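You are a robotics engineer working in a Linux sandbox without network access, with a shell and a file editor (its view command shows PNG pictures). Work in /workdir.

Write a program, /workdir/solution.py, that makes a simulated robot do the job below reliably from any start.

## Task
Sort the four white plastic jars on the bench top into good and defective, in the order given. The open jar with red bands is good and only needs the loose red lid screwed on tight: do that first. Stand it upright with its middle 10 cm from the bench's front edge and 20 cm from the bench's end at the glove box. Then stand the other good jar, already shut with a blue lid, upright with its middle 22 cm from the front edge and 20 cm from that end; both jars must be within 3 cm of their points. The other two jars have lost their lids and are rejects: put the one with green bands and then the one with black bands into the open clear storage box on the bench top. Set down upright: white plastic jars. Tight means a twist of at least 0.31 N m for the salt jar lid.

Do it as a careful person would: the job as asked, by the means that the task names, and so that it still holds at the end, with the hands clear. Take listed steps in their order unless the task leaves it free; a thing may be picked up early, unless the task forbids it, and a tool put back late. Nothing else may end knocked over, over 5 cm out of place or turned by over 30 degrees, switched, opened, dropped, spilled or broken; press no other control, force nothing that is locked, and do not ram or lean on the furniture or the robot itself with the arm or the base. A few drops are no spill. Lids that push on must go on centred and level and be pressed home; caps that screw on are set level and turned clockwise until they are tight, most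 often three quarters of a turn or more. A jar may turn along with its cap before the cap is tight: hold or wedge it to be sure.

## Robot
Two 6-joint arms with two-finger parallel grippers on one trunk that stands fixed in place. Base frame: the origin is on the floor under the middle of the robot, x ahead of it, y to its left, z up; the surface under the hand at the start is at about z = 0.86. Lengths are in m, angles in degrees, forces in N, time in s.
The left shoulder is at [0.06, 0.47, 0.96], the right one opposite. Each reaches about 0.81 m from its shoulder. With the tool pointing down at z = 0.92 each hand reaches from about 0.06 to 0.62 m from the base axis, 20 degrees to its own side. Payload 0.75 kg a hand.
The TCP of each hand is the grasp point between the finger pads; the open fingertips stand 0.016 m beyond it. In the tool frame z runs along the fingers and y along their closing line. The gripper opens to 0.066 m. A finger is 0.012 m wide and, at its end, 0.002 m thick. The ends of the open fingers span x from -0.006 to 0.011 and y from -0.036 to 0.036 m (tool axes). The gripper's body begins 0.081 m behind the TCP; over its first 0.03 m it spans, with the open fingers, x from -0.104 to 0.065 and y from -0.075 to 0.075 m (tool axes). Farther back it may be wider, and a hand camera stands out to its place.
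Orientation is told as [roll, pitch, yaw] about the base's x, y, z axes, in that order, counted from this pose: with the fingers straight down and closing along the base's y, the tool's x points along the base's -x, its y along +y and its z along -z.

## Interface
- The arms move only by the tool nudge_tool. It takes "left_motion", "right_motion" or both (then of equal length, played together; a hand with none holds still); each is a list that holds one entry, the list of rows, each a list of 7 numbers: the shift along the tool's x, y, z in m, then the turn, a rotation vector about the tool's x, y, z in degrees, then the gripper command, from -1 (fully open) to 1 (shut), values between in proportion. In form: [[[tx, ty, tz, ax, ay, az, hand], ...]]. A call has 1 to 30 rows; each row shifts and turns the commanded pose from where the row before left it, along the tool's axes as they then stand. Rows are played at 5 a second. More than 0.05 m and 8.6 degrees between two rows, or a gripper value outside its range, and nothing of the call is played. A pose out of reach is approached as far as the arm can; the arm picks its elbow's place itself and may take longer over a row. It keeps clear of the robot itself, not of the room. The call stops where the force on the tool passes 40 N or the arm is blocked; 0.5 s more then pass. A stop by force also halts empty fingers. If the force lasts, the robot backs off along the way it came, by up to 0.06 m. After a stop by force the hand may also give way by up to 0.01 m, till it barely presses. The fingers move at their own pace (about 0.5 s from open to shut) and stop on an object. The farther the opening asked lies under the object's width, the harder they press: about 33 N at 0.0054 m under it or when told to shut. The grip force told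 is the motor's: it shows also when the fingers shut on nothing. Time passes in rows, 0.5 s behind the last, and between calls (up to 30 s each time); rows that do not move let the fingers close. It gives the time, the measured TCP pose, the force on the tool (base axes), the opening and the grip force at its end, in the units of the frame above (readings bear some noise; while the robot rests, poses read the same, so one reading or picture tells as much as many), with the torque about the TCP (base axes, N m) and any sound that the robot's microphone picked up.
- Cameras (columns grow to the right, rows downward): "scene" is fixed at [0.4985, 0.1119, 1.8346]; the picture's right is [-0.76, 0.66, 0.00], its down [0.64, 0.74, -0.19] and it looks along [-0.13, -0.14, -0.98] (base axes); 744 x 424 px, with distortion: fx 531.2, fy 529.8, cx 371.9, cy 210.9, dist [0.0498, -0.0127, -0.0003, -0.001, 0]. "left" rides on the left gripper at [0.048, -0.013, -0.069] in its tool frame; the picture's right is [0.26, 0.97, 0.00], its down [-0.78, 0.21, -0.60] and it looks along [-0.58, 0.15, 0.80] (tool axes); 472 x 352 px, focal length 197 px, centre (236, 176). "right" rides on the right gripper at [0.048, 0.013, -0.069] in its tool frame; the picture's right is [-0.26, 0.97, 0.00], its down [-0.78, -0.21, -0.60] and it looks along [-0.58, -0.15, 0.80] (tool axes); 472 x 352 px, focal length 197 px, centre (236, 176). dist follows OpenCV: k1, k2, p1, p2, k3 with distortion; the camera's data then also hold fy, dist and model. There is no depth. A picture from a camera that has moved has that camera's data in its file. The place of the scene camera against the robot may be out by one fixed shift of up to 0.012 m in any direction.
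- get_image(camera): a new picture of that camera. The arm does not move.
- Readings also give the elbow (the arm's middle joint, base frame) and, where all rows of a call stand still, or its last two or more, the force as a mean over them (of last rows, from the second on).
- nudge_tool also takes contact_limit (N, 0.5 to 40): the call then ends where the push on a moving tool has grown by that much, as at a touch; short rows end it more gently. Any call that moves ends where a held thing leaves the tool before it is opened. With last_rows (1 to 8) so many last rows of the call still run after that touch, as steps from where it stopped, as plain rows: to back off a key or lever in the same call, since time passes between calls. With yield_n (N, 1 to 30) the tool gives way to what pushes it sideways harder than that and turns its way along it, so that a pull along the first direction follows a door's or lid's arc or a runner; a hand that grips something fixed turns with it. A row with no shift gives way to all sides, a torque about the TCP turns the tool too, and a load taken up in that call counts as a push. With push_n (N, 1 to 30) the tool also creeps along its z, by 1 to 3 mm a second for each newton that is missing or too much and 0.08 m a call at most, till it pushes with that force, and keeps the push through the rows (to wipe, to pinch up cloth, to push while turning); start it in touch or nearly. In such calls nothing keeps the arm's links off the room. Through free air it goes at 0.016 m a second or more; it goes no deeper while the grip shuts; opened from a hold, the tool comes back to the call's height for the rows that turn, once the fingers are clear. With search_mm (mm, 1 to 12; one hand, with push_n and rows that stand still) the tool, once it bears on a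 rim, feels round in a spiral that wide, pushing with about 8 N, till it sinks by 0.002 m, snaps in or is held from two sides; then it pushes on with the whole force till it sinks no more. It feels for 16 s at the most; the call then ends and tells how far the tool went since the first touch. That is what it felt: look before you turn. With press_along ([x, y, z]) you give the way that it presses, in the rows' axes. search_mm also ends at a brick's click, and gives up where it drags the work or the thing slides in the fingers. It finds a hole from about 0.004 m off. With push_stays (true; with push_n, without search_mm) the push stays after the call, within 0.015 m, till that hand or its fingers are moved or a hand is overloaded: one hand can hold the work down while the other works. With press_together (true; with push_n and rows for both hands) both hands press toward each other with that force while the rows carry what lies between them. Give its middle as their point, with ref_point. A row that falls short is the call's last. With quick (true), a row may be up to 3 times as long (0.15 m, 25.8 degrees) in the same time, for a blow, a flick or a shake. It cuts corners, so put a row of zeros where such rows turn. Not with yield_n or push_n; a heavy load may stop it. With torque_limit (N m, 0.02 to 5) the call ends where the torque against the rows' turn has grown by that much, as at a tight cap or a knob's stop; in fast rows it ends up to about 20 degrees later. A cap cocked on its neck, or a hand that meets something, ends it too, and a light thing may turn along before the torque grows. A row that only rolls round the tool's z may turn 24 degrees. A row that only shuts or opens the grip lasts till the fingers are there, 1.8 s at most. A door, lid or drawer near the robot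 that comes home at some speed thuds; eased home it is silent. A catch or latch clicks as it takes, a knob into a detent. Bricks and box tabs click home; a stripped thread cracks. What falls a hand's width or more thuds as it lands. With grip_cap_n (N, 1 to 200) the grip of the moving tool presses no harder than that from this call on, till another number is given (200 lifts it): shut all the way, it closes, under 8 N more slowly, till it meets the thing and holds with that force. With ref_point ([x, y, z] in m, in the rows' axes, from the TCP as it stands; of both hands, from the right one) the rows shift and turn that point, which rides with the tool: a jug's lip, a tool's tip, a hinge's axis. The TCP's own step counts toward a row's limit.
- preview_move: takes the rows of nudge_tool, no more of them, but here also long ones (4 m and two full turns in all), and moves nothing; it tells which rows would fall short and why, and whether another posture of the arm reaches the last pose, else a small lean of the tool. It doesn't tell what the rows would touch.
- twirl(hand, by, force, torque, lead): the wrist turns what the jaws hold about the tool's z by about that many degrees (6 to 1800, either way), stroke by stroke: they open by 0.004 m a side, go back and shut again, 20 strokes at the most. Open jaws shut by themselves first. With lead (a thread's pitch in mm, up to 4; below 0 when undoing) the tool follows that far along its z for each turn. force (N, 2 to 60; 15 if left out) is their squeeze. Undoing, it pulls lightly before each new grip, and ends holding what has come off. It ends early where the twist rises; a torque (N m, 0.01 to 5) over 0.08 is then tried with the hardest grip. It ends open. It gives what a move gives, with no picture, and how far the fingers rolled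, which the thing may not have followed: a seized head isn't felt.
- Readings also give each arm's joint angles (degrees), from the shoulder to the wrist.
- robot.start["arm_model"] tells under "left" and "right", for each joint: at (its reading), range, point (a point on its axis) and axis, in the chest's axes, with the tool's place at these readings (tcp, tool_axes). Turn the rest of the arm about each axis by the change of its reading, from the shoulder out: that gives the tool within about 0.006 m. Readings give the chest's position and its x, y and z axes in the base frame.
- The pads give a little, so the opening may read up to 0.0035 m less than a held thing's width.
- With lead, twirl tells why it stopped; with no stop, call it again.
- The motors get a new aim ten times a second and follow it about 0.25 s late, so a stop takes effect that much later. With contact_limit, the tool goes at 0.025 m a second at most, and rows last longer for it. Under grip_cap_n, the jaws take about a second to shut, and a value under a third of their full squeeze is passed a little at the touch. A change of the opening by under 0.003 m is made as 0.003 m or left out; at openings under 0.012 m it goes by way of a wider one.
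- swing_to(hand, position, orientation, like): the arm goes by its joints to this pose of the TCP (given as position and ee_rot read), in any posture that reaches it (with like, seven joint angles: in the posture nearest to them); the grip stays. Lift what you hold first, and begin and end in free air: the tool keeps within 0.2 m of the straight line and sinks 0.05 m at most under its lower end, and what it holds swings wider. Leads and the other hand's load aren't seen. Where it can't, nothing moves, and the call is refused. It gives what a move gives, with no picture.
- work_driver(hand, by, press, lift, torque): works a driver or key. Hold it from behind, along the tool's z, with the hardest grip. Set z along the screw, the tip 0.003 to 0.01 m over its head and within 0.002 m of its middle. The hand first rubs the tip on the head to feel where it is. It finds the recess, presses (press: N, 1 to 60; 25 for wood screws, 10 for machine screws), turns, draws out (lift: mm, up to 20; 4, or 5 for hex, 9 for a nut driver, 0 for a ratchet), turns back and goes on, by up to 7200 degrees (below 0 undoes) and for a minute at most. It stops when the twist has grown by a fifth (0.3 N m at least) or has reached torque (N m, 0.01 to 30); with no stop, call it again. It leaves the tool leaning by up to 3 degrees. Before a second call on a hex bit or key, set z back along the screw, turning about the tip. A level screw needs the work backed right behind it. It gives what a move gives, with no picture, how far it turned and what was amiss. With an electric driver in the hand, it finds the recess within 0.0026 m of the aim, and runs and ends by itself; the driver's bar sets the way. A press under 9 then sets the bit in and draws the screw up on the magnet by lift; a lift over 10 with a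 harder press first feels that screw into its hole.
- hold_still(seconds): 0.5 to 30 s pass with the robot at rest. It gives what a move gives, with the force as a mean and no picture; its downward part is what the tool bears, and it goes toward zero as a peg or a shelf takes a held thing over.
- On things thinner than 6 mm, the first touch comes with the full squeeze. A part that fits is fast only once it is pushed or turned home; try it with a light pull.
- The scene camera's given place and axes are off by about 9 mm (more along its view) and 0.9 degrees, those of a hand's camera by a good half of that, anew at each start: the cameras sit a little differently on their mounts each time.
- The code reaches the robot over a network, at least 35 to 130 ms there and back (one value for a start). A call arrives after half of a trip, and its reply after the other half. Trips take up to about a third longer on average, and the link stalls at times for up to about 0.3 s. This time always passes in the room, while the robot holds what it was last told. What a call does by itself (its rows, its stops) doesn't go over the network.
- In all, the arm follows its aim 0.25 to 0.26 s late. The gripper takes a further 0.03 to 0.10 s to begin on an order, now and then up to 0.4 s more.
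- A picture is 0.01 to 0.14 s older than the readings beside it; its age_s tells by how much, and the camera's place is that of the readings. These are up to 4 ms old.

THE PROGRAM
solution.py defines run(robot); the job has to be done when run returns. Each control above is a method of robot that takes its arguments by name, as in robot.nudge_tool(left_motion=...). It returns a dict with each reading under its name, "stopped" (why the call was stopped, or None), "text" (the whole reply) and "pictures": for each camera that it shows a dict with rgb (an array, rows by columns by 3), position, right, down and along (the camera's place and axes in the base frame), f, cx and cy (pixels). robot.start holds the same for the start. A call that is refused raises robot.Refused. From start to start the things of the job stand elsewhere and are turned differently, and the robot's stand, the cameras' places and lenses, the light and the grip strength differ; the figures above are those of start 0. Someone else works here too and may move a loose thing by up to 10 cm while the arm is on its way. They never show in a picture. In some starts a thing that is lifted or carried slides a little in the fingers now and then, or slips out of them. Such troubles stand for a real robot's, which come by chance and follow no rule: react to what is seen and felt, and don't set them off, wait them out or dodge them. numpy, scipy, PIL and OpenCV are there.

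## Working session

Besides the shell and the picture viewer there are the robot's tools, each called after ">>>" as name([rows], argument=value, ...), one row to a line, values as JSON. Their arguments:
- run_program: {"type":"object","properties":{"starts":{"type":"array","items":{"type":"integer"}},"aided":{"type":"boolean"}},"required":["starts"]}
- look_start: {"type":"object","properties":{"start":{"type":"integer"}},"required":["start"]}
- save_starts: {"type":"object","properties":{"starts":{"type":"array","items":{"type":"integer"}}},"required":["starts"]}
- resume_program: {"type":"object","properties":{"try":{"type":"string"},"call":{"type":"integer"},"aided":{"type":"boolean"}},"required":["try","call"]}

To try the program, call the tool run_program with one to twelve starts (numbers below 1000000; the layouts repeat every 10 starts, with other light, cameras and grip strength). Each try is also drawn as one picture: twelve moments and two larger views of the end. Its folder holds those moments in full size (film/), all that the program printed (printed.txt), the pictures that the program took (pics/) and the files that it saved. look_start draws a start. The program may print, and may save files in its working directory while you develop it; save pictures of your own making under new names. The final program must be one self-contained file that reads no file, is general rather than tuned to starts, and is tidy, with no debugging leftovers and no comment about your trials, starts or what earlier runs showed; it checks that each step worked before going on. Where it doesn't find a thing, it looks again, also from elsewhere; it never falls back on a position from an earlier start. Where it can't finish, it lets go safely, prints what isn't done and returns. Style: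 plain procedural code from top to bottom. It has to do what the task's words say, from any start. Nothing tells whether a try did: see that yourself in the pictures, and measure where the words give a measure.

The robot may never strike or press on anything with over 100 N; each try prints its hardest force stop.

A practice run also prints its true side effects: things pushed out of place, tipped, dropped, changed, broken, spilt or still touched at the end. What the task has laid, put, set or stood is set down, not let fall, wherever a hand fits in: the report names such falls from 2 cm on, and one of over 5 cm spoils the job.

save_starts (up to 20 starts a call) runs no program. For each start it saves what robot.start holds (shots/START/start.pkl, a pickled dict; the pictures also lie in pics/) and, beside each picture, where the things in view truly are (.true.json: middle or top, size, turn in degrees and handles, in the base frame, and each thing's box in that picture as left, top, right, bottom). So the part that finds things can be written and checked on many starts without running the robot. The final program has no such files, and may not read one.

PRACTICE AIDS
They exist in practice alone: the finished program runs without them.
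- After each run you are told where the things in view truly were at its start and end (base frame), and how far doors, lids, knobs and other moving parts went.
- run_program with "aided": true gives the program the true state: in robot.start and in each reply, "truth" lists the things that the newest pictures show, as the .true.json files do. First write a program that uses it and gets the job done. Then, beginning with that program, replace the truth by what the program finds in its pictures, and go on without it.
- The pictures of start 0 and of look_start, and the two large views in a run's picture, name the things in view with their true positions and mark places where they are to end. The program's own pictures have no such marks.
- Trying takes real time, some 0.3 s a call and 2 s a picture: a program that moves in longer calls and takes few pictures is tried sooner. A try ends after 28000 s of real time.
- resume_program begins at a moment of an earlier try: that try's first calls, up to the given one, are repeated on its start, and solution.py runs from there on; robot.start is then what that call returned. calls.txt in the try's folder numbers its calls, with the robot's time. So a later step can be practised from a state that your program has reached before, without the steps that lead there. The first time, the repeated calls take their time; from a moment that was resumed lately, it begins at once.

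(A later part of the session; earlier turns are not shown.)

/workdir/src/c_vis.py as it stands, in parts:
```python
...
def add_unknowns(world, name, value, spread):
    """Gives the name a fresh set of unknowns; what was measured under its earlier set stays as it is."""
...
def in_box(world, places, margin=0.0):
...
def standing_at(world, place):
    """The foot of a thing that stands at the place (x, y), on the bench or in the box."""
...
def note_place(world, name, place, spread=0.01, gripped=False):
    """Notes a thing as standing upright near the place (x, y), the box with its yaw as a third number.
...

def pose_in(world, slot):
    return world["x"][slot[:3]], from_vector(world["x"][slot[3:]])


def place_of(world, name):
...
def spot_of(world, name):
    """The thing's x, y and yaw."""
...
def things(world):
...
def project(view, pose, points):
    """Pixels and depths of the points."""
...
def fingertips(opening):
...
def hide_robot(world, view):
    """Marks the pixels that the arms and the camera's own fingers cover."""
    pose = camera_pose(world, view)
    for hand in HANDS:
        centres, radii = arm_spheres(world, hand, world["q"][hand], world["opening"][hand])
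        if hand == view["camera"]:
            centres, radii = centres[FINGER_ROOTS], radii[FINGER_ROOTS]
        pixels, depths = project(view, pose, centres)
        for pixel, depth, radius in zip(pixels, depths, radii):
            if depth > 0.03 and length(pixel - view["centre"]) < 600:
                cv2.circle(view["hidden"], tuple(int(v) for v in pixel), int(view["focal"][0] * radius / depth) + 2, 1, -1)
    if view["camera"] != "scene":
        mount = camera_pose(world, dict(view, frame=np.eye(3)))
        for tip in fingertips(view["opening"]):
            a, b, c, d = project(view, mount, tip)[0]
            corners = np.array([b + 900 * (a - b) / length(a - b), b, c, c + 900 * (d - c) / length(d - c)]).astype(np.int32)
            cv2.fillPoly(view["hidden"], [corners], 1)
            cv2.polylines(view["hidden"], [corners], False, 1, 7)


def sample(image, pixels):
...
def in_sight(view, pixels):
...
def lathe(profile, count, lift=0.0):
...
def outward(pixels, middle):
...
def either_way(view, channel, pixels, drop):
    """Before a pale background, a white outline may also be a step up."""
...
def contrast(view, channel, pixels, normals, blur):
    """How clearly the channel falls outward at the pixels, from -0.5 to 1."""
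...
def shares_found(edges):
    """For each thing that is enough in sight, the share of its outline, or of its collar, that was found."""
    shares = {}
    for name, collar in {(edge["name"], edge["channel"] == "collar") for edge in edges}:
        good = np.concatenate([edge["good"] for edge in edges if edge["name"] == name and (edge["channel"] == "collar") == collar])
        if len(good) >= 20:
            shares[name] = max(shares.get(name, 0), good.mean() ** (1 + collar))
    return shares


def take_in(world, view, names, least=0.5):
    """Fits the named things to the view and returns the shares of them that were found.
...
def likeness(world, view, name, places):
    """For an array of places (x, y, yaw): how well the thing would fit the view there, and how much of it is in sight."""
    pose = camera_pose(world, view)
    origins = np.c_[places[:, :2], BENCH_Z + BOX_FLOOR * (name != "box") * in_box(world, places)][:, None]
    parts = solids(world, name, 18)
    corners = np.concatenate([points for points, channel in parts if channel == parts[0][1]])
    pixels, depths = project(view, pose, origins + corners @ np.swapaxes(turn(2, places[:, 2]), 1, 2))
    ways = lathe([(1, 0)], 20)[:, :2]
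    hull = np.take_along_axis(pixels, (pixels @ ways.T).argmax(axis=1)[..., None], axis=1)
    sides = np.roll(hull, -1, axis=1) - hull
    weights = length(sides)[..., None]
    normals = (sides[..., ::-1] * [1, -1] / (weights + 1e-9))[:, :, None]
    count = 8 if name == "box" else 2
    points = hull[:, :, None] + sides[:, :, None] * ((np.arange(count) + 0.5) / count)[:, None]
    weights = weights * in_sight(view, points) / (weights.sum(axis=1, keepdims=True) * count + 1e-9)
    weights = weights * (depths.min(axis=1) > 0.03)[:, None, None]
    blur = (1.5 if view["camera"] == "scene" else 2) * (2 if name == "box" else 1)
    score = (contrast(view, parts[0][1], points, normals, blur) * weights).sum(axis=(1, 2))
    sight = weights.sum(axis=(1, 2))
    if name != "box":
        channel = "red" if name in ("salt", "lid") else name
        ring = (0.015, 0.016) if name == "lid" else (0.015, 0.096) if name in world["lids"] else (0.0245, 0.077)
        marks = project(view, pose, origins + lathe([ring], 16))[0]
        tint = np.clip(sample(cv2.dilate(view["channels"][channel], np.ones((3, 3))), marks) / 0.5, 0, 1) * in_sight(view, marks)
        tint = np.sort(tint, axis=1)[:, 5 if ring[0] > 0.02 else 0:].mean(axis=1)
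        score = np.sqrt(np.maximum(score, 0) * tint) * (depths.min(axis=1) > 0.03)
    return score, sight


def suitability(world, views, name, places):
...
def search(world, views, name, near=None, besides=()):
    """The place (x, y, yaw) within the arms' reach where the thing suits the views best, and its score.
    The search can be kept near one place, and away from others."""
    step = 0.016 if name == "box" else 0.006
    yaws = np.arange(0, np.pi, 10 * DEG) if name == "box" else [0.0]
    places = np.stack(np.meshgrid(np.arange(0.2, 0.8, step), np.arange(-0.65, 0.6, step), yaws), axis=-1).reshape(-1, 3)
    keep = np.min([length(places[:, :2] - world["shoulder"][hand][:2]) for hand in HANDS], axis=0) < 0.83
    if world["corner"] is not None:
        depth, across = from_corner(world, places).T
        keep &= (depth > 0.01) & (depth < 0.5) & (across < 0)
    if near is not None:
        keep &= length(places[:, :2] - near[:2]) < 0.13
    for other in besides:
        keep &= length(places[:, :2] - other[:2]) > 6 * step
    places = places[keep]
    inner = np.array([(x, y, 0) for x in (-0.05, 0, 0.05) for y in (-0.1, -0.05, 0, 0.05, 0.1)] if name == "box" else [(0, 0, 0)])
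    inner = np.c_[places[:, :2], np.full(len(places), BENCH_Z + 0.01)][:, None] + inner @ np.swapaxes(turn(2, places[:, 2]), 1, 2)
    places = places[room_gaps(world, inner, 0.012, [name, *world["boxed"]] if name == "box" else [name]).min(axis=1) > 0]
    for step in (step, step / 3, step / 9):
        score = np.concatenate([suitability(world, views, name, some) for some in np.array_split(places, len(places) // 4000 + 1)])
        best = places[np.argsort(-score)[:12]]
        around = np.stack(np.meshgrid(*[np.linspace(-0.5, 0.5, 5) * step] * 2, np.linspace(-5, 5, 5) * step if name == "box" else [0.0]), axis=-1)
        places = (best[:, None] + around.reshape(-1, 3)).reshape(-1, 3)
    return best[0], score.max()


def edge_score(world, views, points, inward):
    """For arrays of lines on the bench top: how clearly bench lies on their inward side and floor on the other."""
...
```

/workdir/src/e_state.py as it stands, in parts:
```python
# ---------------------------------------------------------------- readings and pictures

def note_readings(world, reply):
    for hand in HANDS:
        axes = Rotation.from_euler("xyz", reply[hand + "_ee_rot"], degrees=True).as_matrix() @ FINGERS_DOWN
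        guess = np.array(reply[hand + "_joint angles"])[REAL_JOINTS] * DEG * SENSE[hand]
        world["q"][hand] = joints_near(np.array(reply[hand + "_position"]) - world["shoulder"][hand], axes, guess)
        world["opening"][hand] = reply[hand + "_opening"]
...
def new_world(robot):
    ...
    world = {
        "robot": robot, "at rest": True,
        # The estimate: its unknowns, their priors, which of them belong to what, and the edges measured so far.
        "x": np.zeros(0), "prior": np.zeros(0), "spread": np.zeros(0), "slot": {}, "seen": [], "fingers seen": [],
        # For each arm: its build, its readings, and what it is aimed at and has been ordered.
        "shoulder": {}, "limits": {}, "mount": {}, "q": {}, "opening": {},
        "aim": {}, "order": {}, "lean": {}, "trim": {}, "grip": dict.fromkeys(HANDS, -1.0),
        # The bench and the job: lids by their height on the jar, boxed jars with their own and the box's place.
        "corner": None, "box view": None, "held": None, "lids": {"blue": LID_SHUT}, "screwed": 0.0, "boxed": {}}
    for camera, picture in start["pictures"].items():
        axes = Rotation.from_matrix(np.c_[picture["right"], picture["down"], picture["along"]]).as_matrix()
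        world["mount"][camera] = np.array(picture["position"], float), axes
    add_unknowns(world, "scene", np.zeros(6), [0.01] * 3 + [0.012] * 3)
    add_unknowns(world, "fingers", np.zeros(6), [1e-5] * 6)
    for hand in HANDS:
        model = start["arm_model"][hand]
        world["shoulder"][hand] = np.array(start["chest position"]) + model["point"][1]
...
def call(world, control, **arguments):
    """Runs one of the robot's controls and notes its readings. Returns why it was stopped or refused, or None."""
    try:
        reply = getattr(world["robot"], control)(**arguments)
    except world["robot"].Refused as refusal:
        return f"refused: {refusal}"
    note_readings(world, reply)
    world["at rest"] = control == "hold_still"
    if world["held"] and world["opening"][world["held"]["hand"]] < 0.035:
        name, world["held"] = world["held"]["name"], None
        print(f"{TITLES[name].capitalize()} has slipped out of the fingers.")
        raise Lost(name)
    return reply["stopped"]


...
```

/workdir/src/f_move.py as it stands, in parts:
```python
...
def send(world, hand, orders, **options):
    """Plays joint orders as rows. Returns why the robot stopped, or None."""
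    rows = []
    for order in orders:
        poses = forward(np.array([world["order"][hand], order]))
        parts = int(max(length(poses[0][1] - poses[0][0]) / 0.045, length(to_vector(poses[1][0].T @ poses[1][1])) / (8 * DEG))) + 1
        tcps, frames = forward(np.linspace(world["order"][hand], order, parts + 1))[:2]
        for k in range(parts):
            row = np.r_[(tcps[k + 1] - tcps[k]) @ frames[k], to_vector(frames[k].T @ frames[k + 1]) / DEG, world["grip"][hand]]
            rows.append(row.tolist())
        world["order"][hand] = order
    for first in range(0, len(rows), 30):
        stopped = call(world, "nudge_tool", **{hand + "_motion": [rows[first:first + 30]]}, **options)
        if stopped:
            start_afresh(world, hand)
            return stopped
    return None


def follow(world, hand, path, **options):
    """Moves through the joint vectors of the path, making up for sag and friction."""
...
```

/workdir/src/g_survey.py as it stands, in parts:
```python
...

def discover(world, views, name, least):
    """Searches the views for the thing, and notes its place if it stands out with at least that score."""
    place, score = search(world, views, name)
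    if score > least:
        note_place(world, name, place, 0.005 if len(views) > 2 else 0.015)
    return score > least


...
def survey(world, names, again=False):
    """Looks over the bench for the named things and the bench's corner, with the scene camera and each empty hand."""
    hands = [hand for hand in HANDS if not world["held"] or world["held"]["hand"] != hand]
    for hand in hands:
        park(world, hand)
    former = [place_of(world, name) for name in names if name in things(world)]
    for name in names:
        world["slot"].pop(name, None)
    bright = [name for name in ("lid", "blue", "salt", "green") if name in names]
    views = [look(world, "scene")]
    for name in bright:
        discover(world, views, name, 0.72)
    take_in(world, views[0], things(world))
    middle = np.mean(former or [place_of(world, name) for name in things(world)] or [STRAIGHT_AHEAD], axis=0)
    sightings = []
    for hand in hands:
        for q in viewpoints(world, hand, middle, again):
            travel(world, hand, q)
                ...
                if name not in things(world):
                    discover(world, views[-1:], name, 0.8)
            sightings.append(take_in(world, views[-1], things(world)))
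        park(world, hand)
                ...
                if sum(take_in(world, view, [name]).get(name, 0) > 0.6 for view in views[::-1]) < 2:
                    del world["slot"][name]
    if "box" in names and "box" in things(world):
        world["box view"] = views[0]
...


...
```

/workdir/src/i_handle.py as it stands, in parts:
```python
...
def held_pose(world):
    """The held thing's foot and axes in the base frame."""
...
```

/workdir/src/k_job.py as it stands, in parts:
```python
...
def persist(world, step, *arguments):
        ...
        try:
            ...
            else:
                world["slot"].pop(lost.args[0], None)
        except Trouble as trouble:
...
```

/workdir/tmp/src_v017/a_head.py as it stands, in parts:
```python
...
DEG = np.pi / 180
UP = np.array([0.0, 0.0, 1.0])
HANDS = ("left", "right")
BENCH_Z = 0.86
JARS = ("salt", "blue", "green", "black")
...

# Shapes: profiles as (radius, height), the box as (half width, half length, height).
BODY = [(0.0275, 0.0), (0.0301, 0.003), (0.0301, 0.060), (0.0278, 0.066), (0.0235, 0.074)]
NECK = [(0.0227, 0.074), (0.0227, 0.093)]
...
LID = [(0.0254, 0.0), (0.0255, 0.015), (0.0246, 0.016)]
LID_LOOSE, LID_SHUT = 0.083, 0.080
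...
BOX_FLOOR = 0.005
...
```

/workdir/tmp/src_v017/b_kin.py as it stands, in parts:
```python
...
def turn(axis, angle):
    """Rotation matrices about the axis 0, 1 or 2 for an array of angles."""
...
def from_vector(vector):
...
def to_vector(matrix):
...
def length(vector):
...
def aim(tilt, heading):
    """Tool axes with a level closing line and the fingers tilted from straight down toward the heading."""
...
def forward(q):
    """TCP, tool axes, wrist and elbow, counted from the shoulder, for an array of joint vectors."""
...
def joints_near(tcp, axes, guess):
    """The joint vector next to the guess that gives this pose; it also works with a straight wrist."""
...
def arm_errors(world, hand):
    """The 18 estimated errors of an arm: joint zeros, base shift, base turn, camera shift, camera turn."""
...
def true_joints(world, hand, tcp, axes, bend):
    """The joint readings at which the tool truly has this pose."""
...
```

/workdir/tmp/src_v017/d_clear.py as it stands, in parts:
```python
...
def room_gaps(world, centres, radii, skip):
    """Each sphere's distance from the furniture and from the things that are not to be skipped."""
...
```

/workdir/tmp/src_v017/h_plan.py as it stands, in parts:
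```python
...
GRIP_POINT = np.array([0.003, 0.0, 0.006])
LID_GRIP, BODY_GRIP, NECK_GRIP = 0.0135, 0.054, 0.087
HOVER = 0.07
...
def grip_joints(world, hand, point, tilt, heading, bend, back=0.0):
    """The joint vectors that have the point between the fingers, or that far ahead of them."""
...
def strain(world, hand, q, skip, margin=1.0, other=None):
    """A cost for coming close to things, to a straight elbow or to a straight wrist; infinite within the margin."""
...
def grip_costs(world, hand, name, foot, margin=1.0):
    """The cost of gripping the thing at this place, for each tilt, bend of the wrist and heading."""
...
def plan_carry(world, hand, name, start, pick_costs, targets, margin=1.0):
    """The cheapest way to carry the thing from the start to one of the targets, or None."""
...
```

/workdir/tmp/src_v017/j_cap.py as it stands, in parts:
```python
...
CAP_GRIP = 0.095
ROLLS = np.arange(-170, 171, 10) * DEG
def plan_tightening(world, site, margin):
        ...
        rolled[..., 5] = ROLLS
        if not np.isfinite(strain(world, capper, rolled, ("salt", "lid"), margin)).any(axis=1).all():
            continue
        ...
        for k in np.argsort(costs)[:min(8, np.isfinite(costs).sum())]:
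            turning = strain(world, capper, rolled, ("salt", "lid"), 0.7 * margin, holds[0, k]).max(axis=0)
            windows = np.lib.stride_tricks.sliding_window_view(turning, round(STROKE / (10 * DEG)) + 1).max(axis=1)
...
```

```bash
cd /workdir && python3 - <<'E'
def sub(f,a,b,n=1):
    s=open('src/'+f).read(); assert s.count(a)==n,(f,a,s.count(a)); open('src/'+f,'w').write(s.replace(a,b))
sub('c_vis.py','''def pose_in(world, slot):''','''def forget(world, name):
    """Gives up the thing's place, but for a hint where to point the cameras."""
    if name in world["slot"]:
        world["last seen"][name] = place_of(world, name)
        del world["slot"][name]


def pose_in(world, slot):''')
sub('e_state.py','''"corner": None, "box view": None, "held": None, "lids": {"blue": LID_SHUT}, "screwed": 0.0, "boxed": {}}''',
'''"corner": None, "box view": None, "last seen": {}, "held": None,
        "lids": {"blue": LID_SHUT}, "screwed": 0.0, "boxed": {}}''')
sub('e_state.py','''        name, world["held"] = world["held"]["name"], None
''','''        name = world["held"]["name"]
        world["last seen"][name], world["held"] = held_pose(world)[0], None
''')
sub('g_survey.py','''def discover(world, views, name, least):
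    """Searches the views for the thing, and notes its place if it stands out with at least that score."""
    place, score = search(world, views, name)
    if score > least:
        note_place(world, name, place, 0.005 if len(views) > 2 else 0.015)
    return score > least
''','''def glimpse(world, view, name, least):
    """Searches one view for the thing, and notes its rough place if it stands out with at least that score."""
    place, score = search(world, [view], name)
    if score > least:
        note_place(world, name, place, 0.015)


def locate(world, views, name):
    """Fits the thing at up to three of its likeliest places and keeps the best, if two views bear it out."""
    world["slot"].pop(name, None)
    tried, best, chosen = [], 0.6, {}
    while len(tried) < 3 and best < 0.75:
        place, score = search(world, views, name, besides=tried)
        if score < 0.35:
            break
        tried.append(place)
        trial = dict(world, slot=dict(world["slot"]), seen=list(world["seen"]))
        note_place(trial, name, place, 0.005)
        share = sorted(take_in(trial, view, [name]).get(name, 0) for view in views[::-1])[-2]
        if share > best:
            best, chosen = share, trial
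    world.update(chosen)
''')
sub('g_survey.py','''    former = [place_of(world, name) for name in names if name in things(world)]
    for name in names:
        world["slot"].pop(name, None)
''','''    for name in names:
        forget(world, name)
''')
sub('g_survey.py','''        discover(world, views, name, 0.72)''','''        glimpse(world, views[0], name, 0.72)''')
sub('g_survey.py','''                    discover(world, views[-1:], name, 0.8)''','''                    glimpse(world, views[-1], name, 0.8)''')
sub('g_survey.py','''    middle = np.mean(former or''','''    hints = [world["last seen"][name] for name in names if name in world["last seen"]]
    middle = np.mean(hints or''')
sub('g_survey.py','''            world["slot"].pop(name, None)
            if discover(world, views, name, 0.4):
                if sum(take_in(world, view, [name]).get(name, 0) > 0.6 for view in views[::-1]) < 2:
                    del world["slot"][name]
''','''            locate(world, views, name)
''')
sub('i_handle.py','''    del world["slot"][name]
''','''    forget(world, name)
''')
sub('k_job.py','''            world["slot"].pop(name, None)
''','''            forget(world, name)
''')
sub('k_job.py','''world["slot"].pop(lost.args[0], None)''','''forget(world, lost.args[0])''')
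E
sed -n '/^def survey/,/^def watch_box/p' src/g_survey.py; python3 t6.py
```

```text
def survey(world, names, again=False):
    """Looks over the bench for the named things and the bench's corner, with the scene camera and each empty hand."""
    hands = [hand for hand in HANDS if not world["held"] or world["held"]["hand"] != hand]
    for hand in hands:
        park(world, hand)
    for name in names:
        forget(world, name)
    bright = [name for name in ("lid", "blue", "salt", "green") if name in names]
    views = [look(world, "scene")]
    for name in bright:
        glimpse(world, views[0], name, 0.72)
    take_in(world, views[0], things(world))
    hints = [world["last seen"][name] for name in names if name in world["last seen"]]
    middle = np.mean(hints or [place_of(world, name) for name in things(world)] or [STRAIGHT_AHEAD], axis=0)
    sightings = []
    for hand in hands:
        for q in viewpoints(world, hand, middle, again):
            travel(world, hand, q)
            views.append(look(world, hand))
            if hand not in world["fingers seen"] and take_in(world, dict(views[-1], frame=np.eye(3)), ["fingers"])["fingers"] > 0.5:
                world["fingers seen"].append(hand)
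                hide_robot(world, views[-1])
            for name in bright if len(things(world)) < 2 else ():
                if name not in things(world):
                    glimpse(world, views[-1], name, 0.8)
            sightings.append(take_in(world, views[-1], things(world)))
        park(world, hand)
    if world["corner"] is None:
        corner, score = find_corner(world, views)
        world["corner"] = corner if score > 0.3 else None
    for name in names:
        if sum(shares.get(name, 0) > 0.6 for shares in sightings) < 2:
            locate(world, views, name)
    if "box" in names and "box" in things(world):
        world["box view"] = views[0]
        move_contents(world)
    unseen = [name for name in names if name not in things(world)]
    if (unseen or world["corner"] is None) and not again:
        survey(world, unseen, True)


def watch_box(world):
0 goal [ 4.5 -0.7] err [ 5.7 -6.2] [ 0.6  0.8  0.8 -0.4 -0.7 -1.0 -0.6 -0.1 -0.0  0.7 -2.1 -0.0] yaw -0.8 8.2s
1 goal [-4.9 -4.1] err [-0.1  2.9] [-0.3  0.1 -0.0  0.4  0.2 -0.0  0.3 -0.2 -0.2 -0.2  0.5 -0.9] yaw 0.3 8.6s
2 goal [ 5.2 -0.7] err [-4.9 -9.1] [ 0.9  0.9  0.9 -1.0 -0.6 -1.1 -1.0  0.1 -0.2  1.0 -3.4 -0.4] yaw -0.6 7.1s
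3 goal [ 3.6 -1.9] err [ 5.0  1.0] [ 0.4  0.5  0.4 -0.6 -0.4 -0.5 -0.3  0.2 -0.2  0.4 -2.2 -1.1] yaw -0.3 7.7s
4 goal [-0.9 -2.4] err [-1.1 -3.6] [ 0.2  0.3  0.2 -0.3  0.1 -0.1 -0.3 -0.1 -0.2  0.2  2.6 -4.5] yaw 0.1 10.9s
6 goal [ 0.5 -0.7] err [-4.5  0.7] [-0.2  0.6 -0.0  0.3  0.0 -0.6  0.4 -0.1 -0.2 -0.1  1.2 -3.2] yaw 0.8 9.8s
7 goal [ 1.1  1.9] err [-2.0 -2.8] [ 1.0  1.0  1.0 -1.5 -0.9 -1.2 -1.0  0.5 -0.2  1.3 -3.5 -0.0] yaw -0.9 8.7s
8 goal [-0.1 -0.6] err [ 4.1  0.6] [-0.3  0.4  0.5  0.4  0.3 -0.0 -0.0 -0.5 -0.4 -0.2  0.2 -1.4] yaw -0.3 8.3s
9 goal [-2.9 -2.5] err [-0.1 -0.7] [ 0.0  0.2 -0.1 -0.1 -0.1  0.0  0.2 -0.1 -0.0  0.0  0.1 -0.2] yaw 0.3 9.2s
15 goal [ 2.7 -4.1] err [ 1.3  6.1] [-0.3 -0.1 -0.5  0.3  0.1  0.4  0.7 -0.2  0.0 -0.4  1.6 -0.6] yaw 0.6 8.3s
16 goal [-1.5 -1.0] err [-0.5 -3.0] [ 0.1  1.0  0.5 -0.2 -0.1 -1.3 -0.2  0.1 -0.3  0.4  0.4 -2.1] yaw 0.6 7.7s
```

```bash
cd /workdir && python3 - <<'E'
def sub(f,a,b,n=1):
    s=open('src/'+f).read(); assert s.count(a)==n,(f,a,s.count(a)); open('src/'+f,'w').write(s.replace(a,b))
sub('g_survey.py','''share = sorted(take_in(trial, view, [name]).get(name, 0) for view in views[::-1])[-2]''','''share = sorted([0] + [take_in(trial, view, [name]).get(name, 0) for view in views[::-1]])[-2]''')
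sub('c_vis.py','''    for step in (step, step / 3, step / 9):
''','''    if not len(places):
        return np.zeros(3), 0.0
    for step in (step, step / 3, step / 9):
''')
E
awk 'length>120{print FILENAME":"FNR":"length}' src/*.py | wc -l;  awk 'length>124{print FILENAME":"FNR": "$0}' src/*.py
```

```text
54
src/c_vis.py:28:         add_unknowns(world, name, [place[0], place[1], BENCH_Z, 0, 0, place[2]], [spread, spread, 1e-5, 1e-5, 1e-5, 6 * spread])
src/c_vis.py:30:         add_unknowns(world, name, np.r_[standing_at(world, place), 0, 0, 0], np.r_[spread, spread, 1e-5 + gripped * np.array([0.001, 0.03, 0.03, 0])])
src/c_vis.py:149:             "channels": {"white": white, "collar": white, "dark": -np.log(np.minimum(total, 360) + 45), "bench": cool, "box": 0.6 * white - 1.2 * cool,
src/c_vis.py:169:     """Marks where a white jar may be darker than what lies behind it: in front of the box, and of what is beyond the bench."""
src/c_vis.py:200:             corners = np.array([b + 900 * (a - b) / length(a - b), b, c, c + 900 * (d - c) / length(d - c)]).astype(np.int32)
src/c_vis.py:245:         for start, end, share in zip(tip, tip[1:], (np.linspace(0, 0.9, 16), np.linspace(0.25, 0.75, 6), np.linspace(0.1, 1, 16))):
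src/c_vis.py:248:             edges.append({"name": "fingers", "slot": world["slot"]["fingers"], "channel": "dark", "points": points, "depth": 1.0,
src/c_vis.py:308:             edges.append(dict(part, points=part["points"][keep] - pivot, pixels=part["pixels"][keep], normals=part["normals"][keep]))
src/c_vis.py:367:         score = sum(contrast(view, edge["channel"], moved[:, a:b], edge["normals"], blur).sum(axis=1) * (3 if edge["channel"] == "collar" else 1)
src/c_vis.py:377:         good = np.concatenate([edge["good"] for edge in edges if edge["name"] == name and (edge["channel"] == "collar") == collar])
src/c_vis.py:395:                 world["x"] = world["x"] + np.linalg.solve(matrix + more[0], vector + more[1] - matrix @ (world["x"] - start))
src/c_vis.py:434:         tint = np.clip(sample(cv2.dilate(view["channels"][channel], np.ones((3, 3))), marks) / 0.5, 0, 1) * in_sight(view, marks)
src/c_vis.py:469:     inner = np.array([(x, y, 0) for x in (-0.05, 0, 0.05) for y in (-0.1, -0.05, 0, 0.05, 0.1)] if name == "box" else [(0, 0, 0)])
src/c_vis.py:470:     inner = np.c_[places[:, :2], np.full(len(places), BENCH_Z + 0.01)][:, None] + inner @ np.swapaxes(turn(2, places[:, 2]), 1, 2)
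src/c_vis.py:475:         score = np.concatenate([suitability(world, views, name, some) for some in np.array_split(places, len(places) // 4000 + 1)])
src/c_vis.py:477:         around = np.stack(np.meshgrid(*[np.linspace(-0.5, 0.5, 5) * step] * 2, np.linspace(-5, 5, 5) * step if name == "box" else [0.0]), axis=-1)
src/c_vis.py:488:         (inner, depths), (outer, _) = project(view, pose, lines + 0.004 * inward), project(view, pose, lines - 0.004 * inward)
src/c_vis.py:505:     end_score = edge_score(world, views, corners[:, None] + np.linspace(0.01, 0.28, 60)[:, None] * frame[:, 0], -frame[:, 1])
src/d_clear.py:9:                         + [(-45, 0, -124, 16), (34, 0, -90, 11), (0, 0, -122, 31), (0, 0, -160, 34), (0, 0, -200, 38)]) / 1000
src/d_clear.py:65:                 gaps = np.minimum(gaps, np.hypot(np.maximum(length(offset[..., :2]) - radius, 0), np.maximum(offset[..., 2] - top, 0)))
src/f_move.py:22:         parts = int(max(length(poses[0][1] - poses[0][0]) / 0.045, length(to_vector(poses[1][0].T @ poses[1][1])) / (8 * DEG))) + 1
src/f_move.py:25:             row = np.r_[(tcps[k + 1] - tcps[k]) @ frames[k], to_vector(frames[k].T @ frames[k + 1]) / DEG, world["grip"][hand]]
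src/f_move.py:78:     return true_joints(world, hand, start + shares * (tcp - start), from_vector(shares * swing) @ frame, np.sign(world["aim"][hand][4]))
src/g_survey.py:72:             if hand not in world["fingers seen"] and take_in(world, dict(views[-1], frame=np.eye(3)), ["fingers"])["fingers"] > 0.5:
src/g_survey.py:117:             add_unknowns(world, "held", np.r_[world["x"][before[:3]] - 0.002 * UP, 0, 0, 0], [0.002, 0.0007, 0.004, DEG, 1.8 * DEG, 1e-5])
src/g_survey.py:129:     """Looks around the old place of a thing that does not fit the first view. Returns whether its place is clear after all."""
src/g_survey.py:150:         note_place(world, wanted, spot_of(world, wanted), 0.003, gripped=not world["held"] and max(world["grip"].values()) > 0)
src/h_plan.py:83:     plans = [plan_carry(world, hand, name, start, grip_costs(world, hand, name, start, margin), targets, margin) for hand in HANDS]
src/h_plan.py:126:     others = [place_of(world, other) for other in JARS if other != name and other in things(world) and in_box(world, place_of(world, other))]
src/h_plan.py:127:     spots = [origin + axes @ (x, y, BOX_FLOOR) for y in (-0.075, -0.045, 0.045, 0.075) + (-0.015, 0.015) * bool(others) for x in (-0.015, 0, 0.015)]
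src/i_handle.py:10:     """Brings the open fingers round the point at that offset from the thing's foot, looking at the thing before each stage."""
src/i_handle.py:71:     """Carries the held thing to over its goal, and on if the goal has been moved meanwhile. Returns the target for its foot."""
src/j_cap.py:10:     """The cheapest way for one hand to hold the jar at the site from the side while the other turns its lid from above, or None."""
src/j_cap.py:15:         above = np.array([true_joints(world, capper, site + (CAP_GRIP + GRIP_POINT[2] + lift) * UP, aim(0, 0), 1) for lift in (0, 0.05)])
src/j_cap.py:20:         holds = np.array([grip_joints(world, holder, site + BODY_GRIP * UP, tilt, heading, bend, back) for back in (0, HOVER / 2, HOVER)])
src/j_cap.py:43:     """Turns the wrist's last joint alone and counts how far the lid goes along. Returns whether the call ended at its torque limit."""
```

```bash
cd /workdir && cp -r src tmp/src_v018 && awk 'length>120 && length<=124{print FILENAME":"FNR": "$0}' src/*.py
```

```text
src/c_vis.py:58:     """The view's camera in the base frame. A view with a frame is told from the TCP, with that frame as the tool's axes."""
src/c_vis.py:150:                          "red": np.maximum(red - np.maximum(green, blue), 0) / 80, "blue": np.maximum(blue - red, 0) / 80,
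src/c_vis.py:157:         view["q"] = joints_near(picture["position"] - tool @ place - world["shoulder"][camera], tool, world["q"][camera])
src/c_vis.py:195:                 cv2.circle(view["hidden"], tuple(int(v) for v in pixel), int(view["focal"][0] * radius / depth) + 2, 1, -1)
src/c_vis.py:232:         return [(lathe(BODY, count), "white"), (lathe(LID, count, world["lids"][name]), "red" if name == "salt" else name)]
src/c_vis.py:262:     return [{"channel": "collar", "points": points[k], "pixels": pixels[k], "normals": sign * outward(pixels[k], middle)}
src/c_vis.py:330:         offset = middles[best] + 0.5 * np.clip(0.5 * (before - after) / np.minimum(before - 2 * peak + after, -1e-6), -1, 1)
src/c_vis.py:344:     return np.clip(either_way(view, channel, pixels, (right * normals[..., 0] + down * normals[..., 1]) / -0.08), -0.5, 1)
src/c_vis.py:365:         draws = np.r_[best, best[random.integers(len(best), size=2500)] + scatter * random.normal(size=(2500, loose.sum()))]
src/c_vis.py:412:     """For an array of places (x, y, yaw): how well the thing would fit the view there, and how much of it is in sight."""
src/c_vis.py:471:     places = places[room_gaps(world, inner, 0.012, [name, *world["boxed"]] if name == "box" else [name]).min(axis=1) > 0]
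src/e_state.py:34:         add_unknowns(world, hand, np.zeros(18), np.r_[np.array([1.2, 0.7, 0.7, 3.5, 2.5, 2.5]) * DEG, 0.007, 0.007, 0.004,
src/f_move.py:133:         for q in np.linspace(start, via, int((np.abs(via - start) * [1, 1, 1, 0.5, 0.7, 0.4]).max() / (35 * DEG)) + 2)[1:]:
src/g_survey.py:13:         heading = np.arctan2(target[1] - tcp[1], target[0] + 0.05 - tcp[0]) + side * (-20 - aside if again else aside) * DEG
src/h_plan.py:36:     return strain(world, hand, q, skip, margin).max(axis=0) + (1.5 if name == "lid" else 0.4) * tilt + 2 * (tilt > 75 * DEG)
src/h_plan.py:65:         costs = pick_costs[..., None] + grip_costs(world, hand, name, target, margin)[..., None, :] + 0.2 * np.abs(swings)
src/j_cap.py:26:                 plans.append({"cost": costs[k] + windows.min(), "holder": holder, "hold": (tilt[k], heading[k], bend[k]),
src/j_cap.py:45:     stopped = follow(world, hand, world["aim"][hand] + np.linspace(0, angle, rows + 1)[1:, None] * np.eye(6)[5], **options)
```

```bash
cd /workdir && cat > tidy1.py <<'E'
def sub(f,a,b,n=1):
    s=open('src/'+f).read(); assert s.count(a)==n,(f,a,s.count(a)); open('src/'+f,'w').write(s.replace(a,b))
f='c_vis.py'
sub(f,'''        add_unknowns(world, name, [place[0], place[1], BENCH_Z, 0, 0, place[2]], [spread, spread, 1e-5, 1e-5, 1e-5, 6 * spread])
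    else:
        add_unknowns(world, name, np.r_[standing_at(world, place), 0, 0, 0], np.r_[spread, spread, 1e-5 + gripped * np.array([0.001, 0.03, 0.03, 0])])
''','''        pose, play = [place[0], place[1], BENCH_Z, 0, 0, place[2]], np.array([0, 0, 0, 6 * spread])
    else:
        pose, play = np.r_[standing_at(world, place), 0, 0, 0], gripped * np.array([0.001, 0.03, 0.03, 0])
    add_unknowns(world, name, pose, np.r_[spread, spread, play + 1e-5])
''')
sub(f,'''    """The view's camera in the base frame. A view with a frame is told from the TCP, with that frame as the tool's axes."""''',
'''    """The view's camera in the base frame.
    A view that has a frame is told from the TCP instead, with that frame as the tool's axes."""''')
sub(f,'''            "channels": {"white": white, "collar": white, "dark": -np.log(np.minimum(total, 360) + 45), "bench": cool, "box": 0.6 * white - 1.2 * cool,
                         "red": np.maximum(red - np.maximum(green, blue), 0) / 80, "blue": np.maximum(blue - red, 0) / 80,
''','''            "channels": {"white": white, "collar": white, "bench": cool, "box": 0.6 * white - 1.2 * cool,
                         "dark": -np.log(np.minimum(total, 360) + 45),
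                         "red": np.maximum(red - np.maximum(green, blue), 0) / 80,
                         "blue": np.maximum(blue - red, 0) / 80,
''')
sub(f,'''        view["q"] = joints_near(picture["position"] - tool @ place - world["shoulder"][camera], tool, world["q"][camera])
''','''        tcp = picture["position"] - tool @ place
        view["q"] = joints_near(tcp - world["shoulder"][camera], tool, world["q"][camera])
''')
sub(f,'''"""Marks where a white jar may be darker than what lies behind it: in front of the box, and of what is beyond the bench."""''',
'''"""Marks where the background may be brighter than a white jar: the box, and what lies beyond the bench."""''')
sub(f,'''                cv2.circle(view["hidden"], tuple(int(v) for v in pixel), int(view["focal"][0] * radius / depth) + 2, 1, -1)
''','''                size = int(view["focal"][0] * radius / depth) + 2
                cv2.circle(view["hidden"], (int(pixel[0]), int(pixel[1])), size, 1, -1)
''')
sub(f,'''            corners = np.array([b + 900 * (a - b) / length(a - b), b, c, c + 900 * (d - c) / length(d - c)]).astype(np.int32)
''','''            a, d = b + 900 * (a - b) / length(a - b), c + 900 * (d - c) / length(d - c)
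            corners = np.array([a, b, c, d]).astype(np.int32)
''')
sub(f,'''        return [(lathe(BODY, count), "white"), (lathe(LID, count, world["lids"][name]), "red" if name == "salt" else name)]
''','''        return [(lathe(BODY, count), "white"), (lathe(LID, count, world["lids"][name]), COLOURS[name])]
''')
sub(f,'''        channel = "red" if name in ("salt", "lid") else name
''','')
sub(f,'''        tint = np.clip(sample(cv2.dilate(view["channels"][channel], np.ones((3, 3))), marks) / 0.5, 0, 1) * in_sight(view, marks)
''','''        colour = cv2.dilate(view["channels"][COLOURS[name]], np.ones((3, 3)))
        tint = np.clip(sample(colour, marks) / 0.5, 0, 1) * in_sight(view, marks)
''')
sub('a_head.py','''
# Shapes:''','''COLOURS = {"salt": "red", "lid": "red", "blue": "blue", "green": "green", "black": "black"}

# Shapes:''')
sub(f,'''    for tip in fingertips(view["opening"]):
        for start, end, share in zip(tip, tip[1:], (np.linspace(0, 0.9, 16), np.linspace(0.25, 0.75, 6), np.linspace(0.1, 1, 16))):
            points = start + share[:, None] * (end - start)
            pixels = project(view, pose, points)[0]
            edges.append({"name": "fingers", "slot": world["slot"]["fingers"], "channel": "dark", "points": points, "depth": 1.0,
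                          "pixels": pixels, "normals": outward(pixels, project(view, pose, tip.mean(axis=0))[0])})
''','''    stretches = np.linspace(0, 0.9, 16), np.linspace(0.25, 0.75, 6), np.linspace(0.1, 1, 16)
    for tip in fingertips(view["opening"]):
        middle = project(view, pose, tip.mean(axis=0))[0]
        for start, end, shares in zip(tip, tip[1:], stretches):
            points = start + shares[:, None] * (end - start)
            pixels = project(view, pose, points)[0]
            edges.append({"name": "fingers", "slot": world["slot"]["fingers"], "channel": "dark", "depth": 1.0,
                          "points": points, "pixels": pixels, "normals": outward(pixels, middle)})
''')
sub(f,'''    return [{"channel": "collar", "points": points[k], "pixels": pixels[k], "normals": sign * outward(pixels[k], middle)}
            for k, sign in enumerate((1, -1))]
''','''    return [{"channel": "collar", "points": points[k], "pixels": pixels[k],
             "normals": sign * outward(pixels[k], middle)} for k, sign in enumerate((1, -1))]
''')
sub(f,'''            edges.append(dict(part, points=part["points"][keep] - pivot, pixels=part["pixels"][keep], normals=part["normals"][keep]))
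''','''            edges.append(dict(part, points=part["points"][keep] - pivot, pixels=part["pixels"][keep],
                              normals=part["normals"][keep]))
''')
sub(f,'''        offset = middles[best] + 0.5 * np.clip(0.5 * (before - after) / np.minimum(before - 2 * peak + after, -1e-6), -1, 1)
''','''        bend = np.minimum(before - 2 * peak + after, -1e-6)
        offset = middles[best] + 0.5 * np.clip(0.5 * (before - after) / bend, -1, 1)
''')
sub(f,'''    return np.clip(either_way(view, channel, pixels, (right * normals[..., 0] + down * normals[..., 1]) / -0.08), -0.5, 1)
''','''    drop = (right * normals[..., 0] + down * normals[..., 1]) / -0.08
    return np.clip(either_way(view, channel, pixels, drop), -0.5, 1)
''')
sub(f,'''        draws = np.r_[best, best[random.integers(len(best), size=2500)] + scatter * random.normal(size=(2500, loose.sum()))]
''','''        parents = best[random.integers(len(best), size=2500)]
        draws = np.r_[best, parents + scatter * random.normal(size=parents.shape)]
''')
sub(f,'''        score = sum(contrast(view, edge["channel"], moved[:, a:b], edge["normals"], blur).sum(axis=1) * (3 if edge["channel"] == "collar" else 1)
                    for edge, a, b in zip(edges, ends, ends[1:])) / len(pixels) - 0.004 * (draws ** 2).sum(axis=1)
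''','''        score = -0.004 * (draws ** 2).sum(axis=1)
        for edge, a, b in zip(edges, ends, ends[1:]):
            weight = (3 if edge["channel"] == "collar" else 1) / len(pixels)
            score += weight * contrast(view, edge["channel"], moved[:, a:b], edge["normals"], blur).sum(axis=1)
''')
sub(f,'''    shares = {}
    for name, collar in {(edge["name"], edge["channel"] == "collar") for edge in edges}:
        good = np.concatenate([edge["good"] for edge in edges if edge["name"] == name and (edge["channel"] == "collar") == collar])
        if len(good) >= 20:
            shares[name] = max(shares.get(name, 0), good.mean() ** (1 + collar))
''','''    groups, shares = {}, {}
    for edge in edges:
        groups.setdefault((edge["name"], edge["channel"] == "collar"), []).extend(edge["good"])
    for (name, collar), good in groups.items():
        if len(good) >= 20:
            shares[name] = max(shares.get(name, 0), np.mean(good) ** (1 + collar))
''')
sub(f,'''                world["x"] = world["x"] + np.linalg.solve(matrix + more[0], vector + more[1] - matrix @ (world["x"] - start))
''','''                pull = vector + more[1] - matrix @ (world["x"] - start)
                world["x"] = world["x"] + np.linalg.solve(matrix + more[0], pull)
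''')
sub(f,'''"""For an array of places (x, y, yaw): how well the thing would fit the view there, and how much of it is in sight."""''',
'''"""For an array of places (x, y, yaw): how well the thing would fit the view there, and its share in sight."""''')
sub(f,'''    inner = np.array([(x, y, 0) for x in (-0.05, 0, 0.05) for y in (-0.1, -0.05, 0, 0.05, 0.1)] if name == "box" else [(0, 0, 0)])
    inner = np.c_[places[:, :2], np.full(len(places), BENCH_Z + 0.01)][:, None] + inner @ np.swapaxes(turn(2, places[:, 2]), 1, 2)
    places = places[room_gaps(world, inner, 0.012, [name, *world["boxed"]] if name == "box" else [name]).min(axis=1) > 0]
''','''    inner, skip, twists = np.zeros((1, 3)), [name], np.zeros(1)
    if name == "box":
        inner = np.array([(x, y, 0) for x in (-0.05, 0, 0.05) for y in (-0.1, -0.05, 0, 0.05, 0.1)])
        skip, twists = [name, *world["boxed"]], np.linspace(-5, 5, 5)
    middles = np.c_[places[:, :2], np.full(len(places), BENCH_Z + 0.01)]
    probes = middles[:, None] + inner @ np.swapaxes(turn(2, places[:, 2]), 1, 2)
    places = places[room_gaps(world, probes, 0.012, skip).min(axis=1) > 0]
''')
sub(f,'''    for step in (step, step / 3, step / 9):
        score = np.concatenate([suitability(world, views, name, some) for some in np.array_split(places, len(places) // 4000 + 1)])
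        best = places[np.argsort(-score)[:12]]
        around = np.stack(np.meshgrid(*[np.linspace(-0.5, 0.5, 5) * step] * 2, np.linspace(-5, 5, 5) * step if name == "box" else [0.0]), axis=-1)
        places = (best[:, None] + around.reshape(-1, 3)).reshape(-1, 3)
''','''    around = np.stack(np.meshgrid(np.linspace(-0.5, 0.5, 5), np.linspace(-0.5, 0.5, 5), twists), axis=-1).reshape(-1, 3)
    for step in (step, step / 3, step / 9):
        batches = np.array_split(places, len(places) // 4000 + 1)
        score = np.concatenate([suitability(world, views, name, batch) for batch in batches])
        best = places[np.argsort(-score)[:12]]
        places = (best[:, None] + step * around).reshape(-1, 3)
''')
sub(f,'''        (inner, depths), (outer, _) = project(view, pose, lines + 0.004 * inward), project(view, pose, lines - 0.004 * inward)
''','''        inner, depths = project(view, pose, lines + 0.004 * inward)
        outer = project(view, pose, lines - 0.004 * inward)[0]
''')
sub(f,'''    end_score = edge_score(world, views, corners[:, None] + np.linspace(0.01, 0.28, 60)[:, None] * frame[:, 0], -frame[:, 1])
''','''    lines = corners[:, None] + np.linspace(0.01, 0.28, 60)[:, None] * frame[:, 0]
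    end_score = edge_score(world, views, lines, -frame[:, 1])
''')
f='d_clear.py'
sub(f,'''                        + [(-45, 0, -124, 16), (34, 0, -90, 11), (0, 0, -122, 31), (0, 0, -160, 34), (0, 0, -200, 38)]) / 1000
''','''                        + [(-45, 0, -124, 16), (34, 0, -90, 11)]
                        + [(0, 0, -122, 31), (0, 0, -160, 34), (0, 0, -200, 38)]) / 1000
''')
sub(f,'''                gaps = np.minimum(gaps, np.hypot(np.maximum(length(offset[..., :2]) - radius, 0), np.maximum(offset[..., 2] - top, 0)))
''','''                beside, above = length(offset[..., :2]) - radius, offset[..., 2] - top
                gaps = np.minimum(gaps, np.hypot(np.maximum(beside, 0), np.maximum(above, 0)))
''')
f='e_state.py'
sub(f,'''        add_unknowns(world, hand, np.zeros(18), np.r_[np.array([1.2, 0.7, 0.7, 3.5, 2.5, 2.5]) * DEG, 0.007, 0.007, 0.004,
                                                     np.array([0.5, 0.5, 0.01]) * DEG, [0.0045] * 3, [0.4 * DEG] * 3])
''','''        add_unknowns(world, hand, np.zeros(18), ARM_SPREAD)
''')
sub(f,'''# ---------------------------------------------------------------- readings and pictures
''','''# ---------------------------------------------------------------- readings and pictures

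# How large an arm's errors may be, in the order of arm_errors.
ARM_SPREAD = np.r_[np.array([1.2, 0.7, 0.7, 3.5, 2.5, 2.5]) * DEG, 0.007, 0.007, 0.004,
                   np.array([0.5, 0.5, 0.01]) * DEG, [0.0045] * 3, [0.4 * DEG] * 3]

''')
f='f_move.py'
sub(f,'''        poses = forward(np.array([world["order"][hand], order]))
        parts = int(max(length(poses[0][1] - poses[0][0]) / 0.045, length(to_vector(poses[1][0].T @ poses[1][1])) / (8 * DEG))) + 1
''','''        tcps, frames = forward(np.array([world["order"][hand], order]))[:2]
        parts = int(max(length(tcps[1] - tcps[0]) / 0.045, length(to_vector(frames[0].T @ frames[1])) / (8 * DEG))) + 1
''')
sub(f,'''            row = np.r_[(tcps[k + 1] - tcps[k]) @ frames[k], to_vector(frames[k].T @ frames[k + 1]) / DEG, world["grip"][hand]]
            rows.append(row.tolist())
''','''            shift, swing = (tcps[k + 1] - tcps[k]) @ frames[k], to_vector(frames[k].T @ frames[k + 1])
            rows.append(np.r_[shift, swing / DEG, world["grip"][hand]].tolist())
''')
sub(f,'''    return true_joints(world, hand, start + shares * (tcp - start), from_vector(shares * swing) @ frame, np.sign(world["aim"][hand][4]))
''','''    bend = np.sign(world["aim"][hand][4])
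    return true_joints(world, hand, start + shares * (tcp - start), from_vector(shares * swing) @ frame, bend)
''')
sub(f,'''        for q in np.linspace(start, via, int((np.abs(via - start) * [1, 1, 1, 0.5, 0.7, 0.4]).max() / (35 * DEG)) + 2)[1:]:
''','''        sweep = (np.abs(via - start) * [1, 1, 1, 0.5, 0.7, 0.4]).max()
        for q in np.linspace(start, via, int(sweep / (35 * DEG)) + 2)[1:]:
''')
f='g_survey.py'
sub(f,'''        heading = np.arctan2(target[1] - tcp[1], target[0] + 0.05 - tcp[0]) + side * (-20 - aside if again else aside) * DEG
''','''        heading = np.arctan2(target[1] - tcp[1], target[0] + 0.05 - tcp[0])
        heading += side * (-20 - aside if again else aside) * DEG
''')
sub(f,'''            if hand not in world["fingers seen"] and take_in(world, dict(views[-1], frame=np.eye(3)), ["fingers"])["fingers"] > 0.5:
                world["fingers seen"].append(hand)
                hide_robot(world, views[-1])
''','''            see_fingers(world, views[-1])
''')
sub(f,'''def glimpse(world''','''def see_fingers(world, view):
    """Measures, once for each hand, how its camera sits against its fingertips."""
    if view["camera"] not in world["fingers seen"]:
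        if take_in(world, dict(view, frame=np.eye(3)), ["fingers"])["fingers"] > 0.5:
            world["fingers seen"].append(view["camera"])
            hide_robot(world, view)


def glimpse(world''')
sub(f,'''            add_unknowns(world, "held", np.r_[world["x"][before[:3]] - 0.002 * UP, 0, 0, 0], [0.002, 0.0007, 0.004, DEG, 1.8 * DEG, 1e-5])
''','''            slid = np.r_[world["x"][before[:3]] - 0.002 * UP, 0, 0, 0]
            add_unknowns(world, "held", slid, [0.002, 0.0007, 0.004, DEG, 1.8 * DEG, 1e-5])
''')
sub(f,'''    """Looks around the old place of a thing that does not fit the first view. Returns whether its place is clear after all."""''',
'''    """Looks around the old place of a thing that does not fit the first view.
    Returns whether that view shows where it is after all."""''')
sub(f,'''        note_place(world, wanted, spot_of(world, wanted), 0.003, gripped=not world["held"] and max(world["grip"].values()) > 0)
''','''        gripped = not world["held"] and max(world["grip"].values()) > 0
        note_place(world, wanted, spot_of(world, wanted), 0.003, gripped)
''')
f='h_plan.py'
sub(f,'''    return strain(world, hand, q, skip, margin).max(axis=0) + (1.5 if name == "lid" else 0.4) * tilt + 2 * (tilt > 75 * DEG)
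''','''    slant = (1.5 if name == "lid" else 0.4) * tilt + 2 * (tilt > 75 * DEG)
    return strain(world, hand, q, skip, margin).max(axis=0) + slant
''')
sub(f,'''        costs = pick_costs[..., None] + grip_costs(world, hand, name, target, margin)[..., None, :] + 0.2 * np.abs(swings)
''','''        put_costs = grip_costs(world, hand, name, target, margin)
        costs = pick_costs[..., None] + put_costs[..., None, :] + 0.2 * np.abs(swings)
''')
sub(f,'''    plans = [plan_carry(world, hand, name, start, grip_costs(world, hand, name, start, margin), targets, margin) for hand in HANDS]
''','''    """The cheapest way for either hand to take the thing from the start to one of the targets, or None."""
    plans = [plan_carry(world, hand, name, start, grip_costs(world, hand, name, start, margin), targets, margin)
             for hand in HANDS]
''')
sub(f,'''    others = [place_of(world, other) for other in JARS if other != name and other in things(world) and in_box(world, place_of(world, other))]
    spots = [origin + axes @ (x, y, BOX_FLOOR) for y in (-0.075, -0.045, 0.045, 0.075) + (-0.015, 0.015) * bool(others) for x in (-0.015, 0, 0.015)]
''','''    others = [place_of(world, other) for other in things(world) if other in JARS and other != name]
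    others = [other for other in others if in_box(world, other)]
    rows = (-0.075, -0.045, 0.045, 0.075) + ((-0.015, 0.015) if others else ())
    spots = [origin + axes @ (x, y, BOX_FLOOR) for y in rows for x in (-0.015, 0, 0.015)]
''')
f='i_handle.py'
sub(f,'''    """Brings the open fingers round the point at that offset from the thing's foot, looking at the thing before each stage."""''',
'''    """Brings the open fingers round the point at that offset from the thing's foot, with a look before each stage."""''')
sub(f,'''    """Carries the held thing to over its goal, and on if the goal has been moved meanwhile. Returns the target for its foot."""''',
'''    """Carries the held thing to over its goal, and on if the goal has been moved meanwhile.
    Returns the target for its foot."""''')
f='j_cap.py'
sub(f,'''    """The cheapest way for one hand to hold the jar at the site from the side while the other turns its lid from above, or None."""
    plans = []
''','''    """The cheapest way for one hand to hold the jar at the site from the side
    while the other turns its lid from above, or None."""
    plans, skip = [], ("salt", "lid")
''')
sub(f,'''        above = np.array([true_joints(world, capper, site + (CAP_GRIP + GRIP_POINT[2] + lift) * UP, aim(0, 0), 1) for lift in (0, 0.05)])
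''','''        above = np.array([true_joints(world, capper, site + (CAP_GRIP + GRIP_POINT[2] + lift) * UP, aim(0, 0), 1)
                          for lift in (0, 0.05)])
''')
sub(f,'''        holds = np.array([grip_joints(world, holder, site + BODY_GRIP * UP, tilt, heading, bend, back) for back in (0, HOVER / 2, HOVER)])
''','''        holds = np.array([grip_joints(world, holder, site + BODY_GRIP * UP, tilt, heading, bend, back)
                          for back in (0, HOVER / 2, HOVER)])
''')
sub(f,'''("salt", "lid"), margin)''','''skip, margin)''',2)
sub(f,'''("salt", "lid"), 0.7 * margin''','''skip, 0.7 * margin''')
sub(f,'''                plans.append({"cost": costs[k] + windows.min(), "holder": holder, "hold": (tilt[k], heading[k], bend[k]),
                              "heading": above[0, 5] - ROLLS[windows.argmin()]})
''','''                plans.append({"cost": costs[k] + windows.min(), "heading": above[0, 5] - ROLLS[windows.argmin()],
                              "holder": holder, "hold": (tilt[k], heading[k], bend[k])})
''')
sub(f,'''    """Turns the wrist's last joint alone and counts how far the lid goes along. Returns whether the call ended at its torque limit."""
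    before = world["q"][hand][5]
    stopped = follow(world, hand, world["aim"][hand] + np.linspace(0, angle, rows + 1)[1:, None] * np.eye(6)[5], **options)
''','''    """Turns the wrist's last joint alone and counts how far the lid goes along.
    Returns whether the call ended at its torque limit."""
    before = world["q"][hand][5]
    path = world["aim"][hand] + np.linspace(0, angle, rows + 1)[1:, None] * np.eye(6)[5]
    stopped = follow(world, hand, path, **options)
''')
E
python3 tidy1.py && awk 'length>120{print FILENAME":"FNR": "$0}' src/*.py; python3 t6.py 0 3 16; python3 - <<'E'
import ast,glob,re
s=''.join(open(f).read() for f in sorted(glob.glob('/workdir/src/*.py'))); t=ast.parse(s)
top=[n.name for n in t.body if isinstance(n,(ast.FunctionDef,ast.ClassDef))]+[x.id for n in t.body if isinstance(n,ast.Assign) for tg in n.targets for x in ast.walk(tg) if isinstance(x,ast.Name)]
loads={x.id for x in ast.walk(t) if isinstance(x,ast.Name) and isinstance(x.ctx,ast.Load)}
print('unused top',[n for n in top if n not in loads])
import builtins
for fn in [n for n in t.body if isinstance(n,ast.FunctionDef)]:
    st={x.id for x in ast.walk(fn) if isinstance(x,ast.Name) and isinstance(x.ctx,ast.Store)}|{a.arg for x in ast.walk(fn) if isinstance(x,ast.arguments) for a in x.args+[y for y in (x.vararg,x.kwarg) if y]}|{x.name for x in ast.walk(fn) if isinstance(x,(ast.FunctionDef,ast.ExceptHandler)) and x is not fn and x.name}
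    ld={x.id for x in ast.walk(fn) if isinstance(x,ast.Name) and isinstance(x.ctx,ast.Load)}
    u=st-ld-{'_'}; und=ld-st-set(top)-set(dir(builtins))-{'np','cv2','Rotation','map_coordinates'}; sh=st&set(top)
    if u or und or sh: print(fn.name,'unused',u,'undefined',und,'shadows',sh)
E
```

```text
0 goal [ 4.5 -0.7] err [ 5.7 -6.2] [ 0.6  0.8  0.8 -0.4 -0.7 -1.0 -0.6 -0.1 -0.0  0.7 -2.1 -0.0] yaw -0.8 8.2s
3 goal [ 3.6 -1.9] err [ 5.0  1.0] [ 0.4  0.5  0.4 -0.6 -0.4 -0.5 -0.3  0.2 -0.2  0.4 -2.2 -1.1] yaw -0.3 8.2s
16 goal [-1.5 -1.0] err [-0.5 -3.0] [ 0.1  1.0  0.5 -0.2 -0.1 -1.3 -0.2  0.1 -0.3  0.4  0.4 -2.1] yaw 0.6 7.6s
unused top ['run']
blocks unused {'z'} undefined set() shadows set()
```

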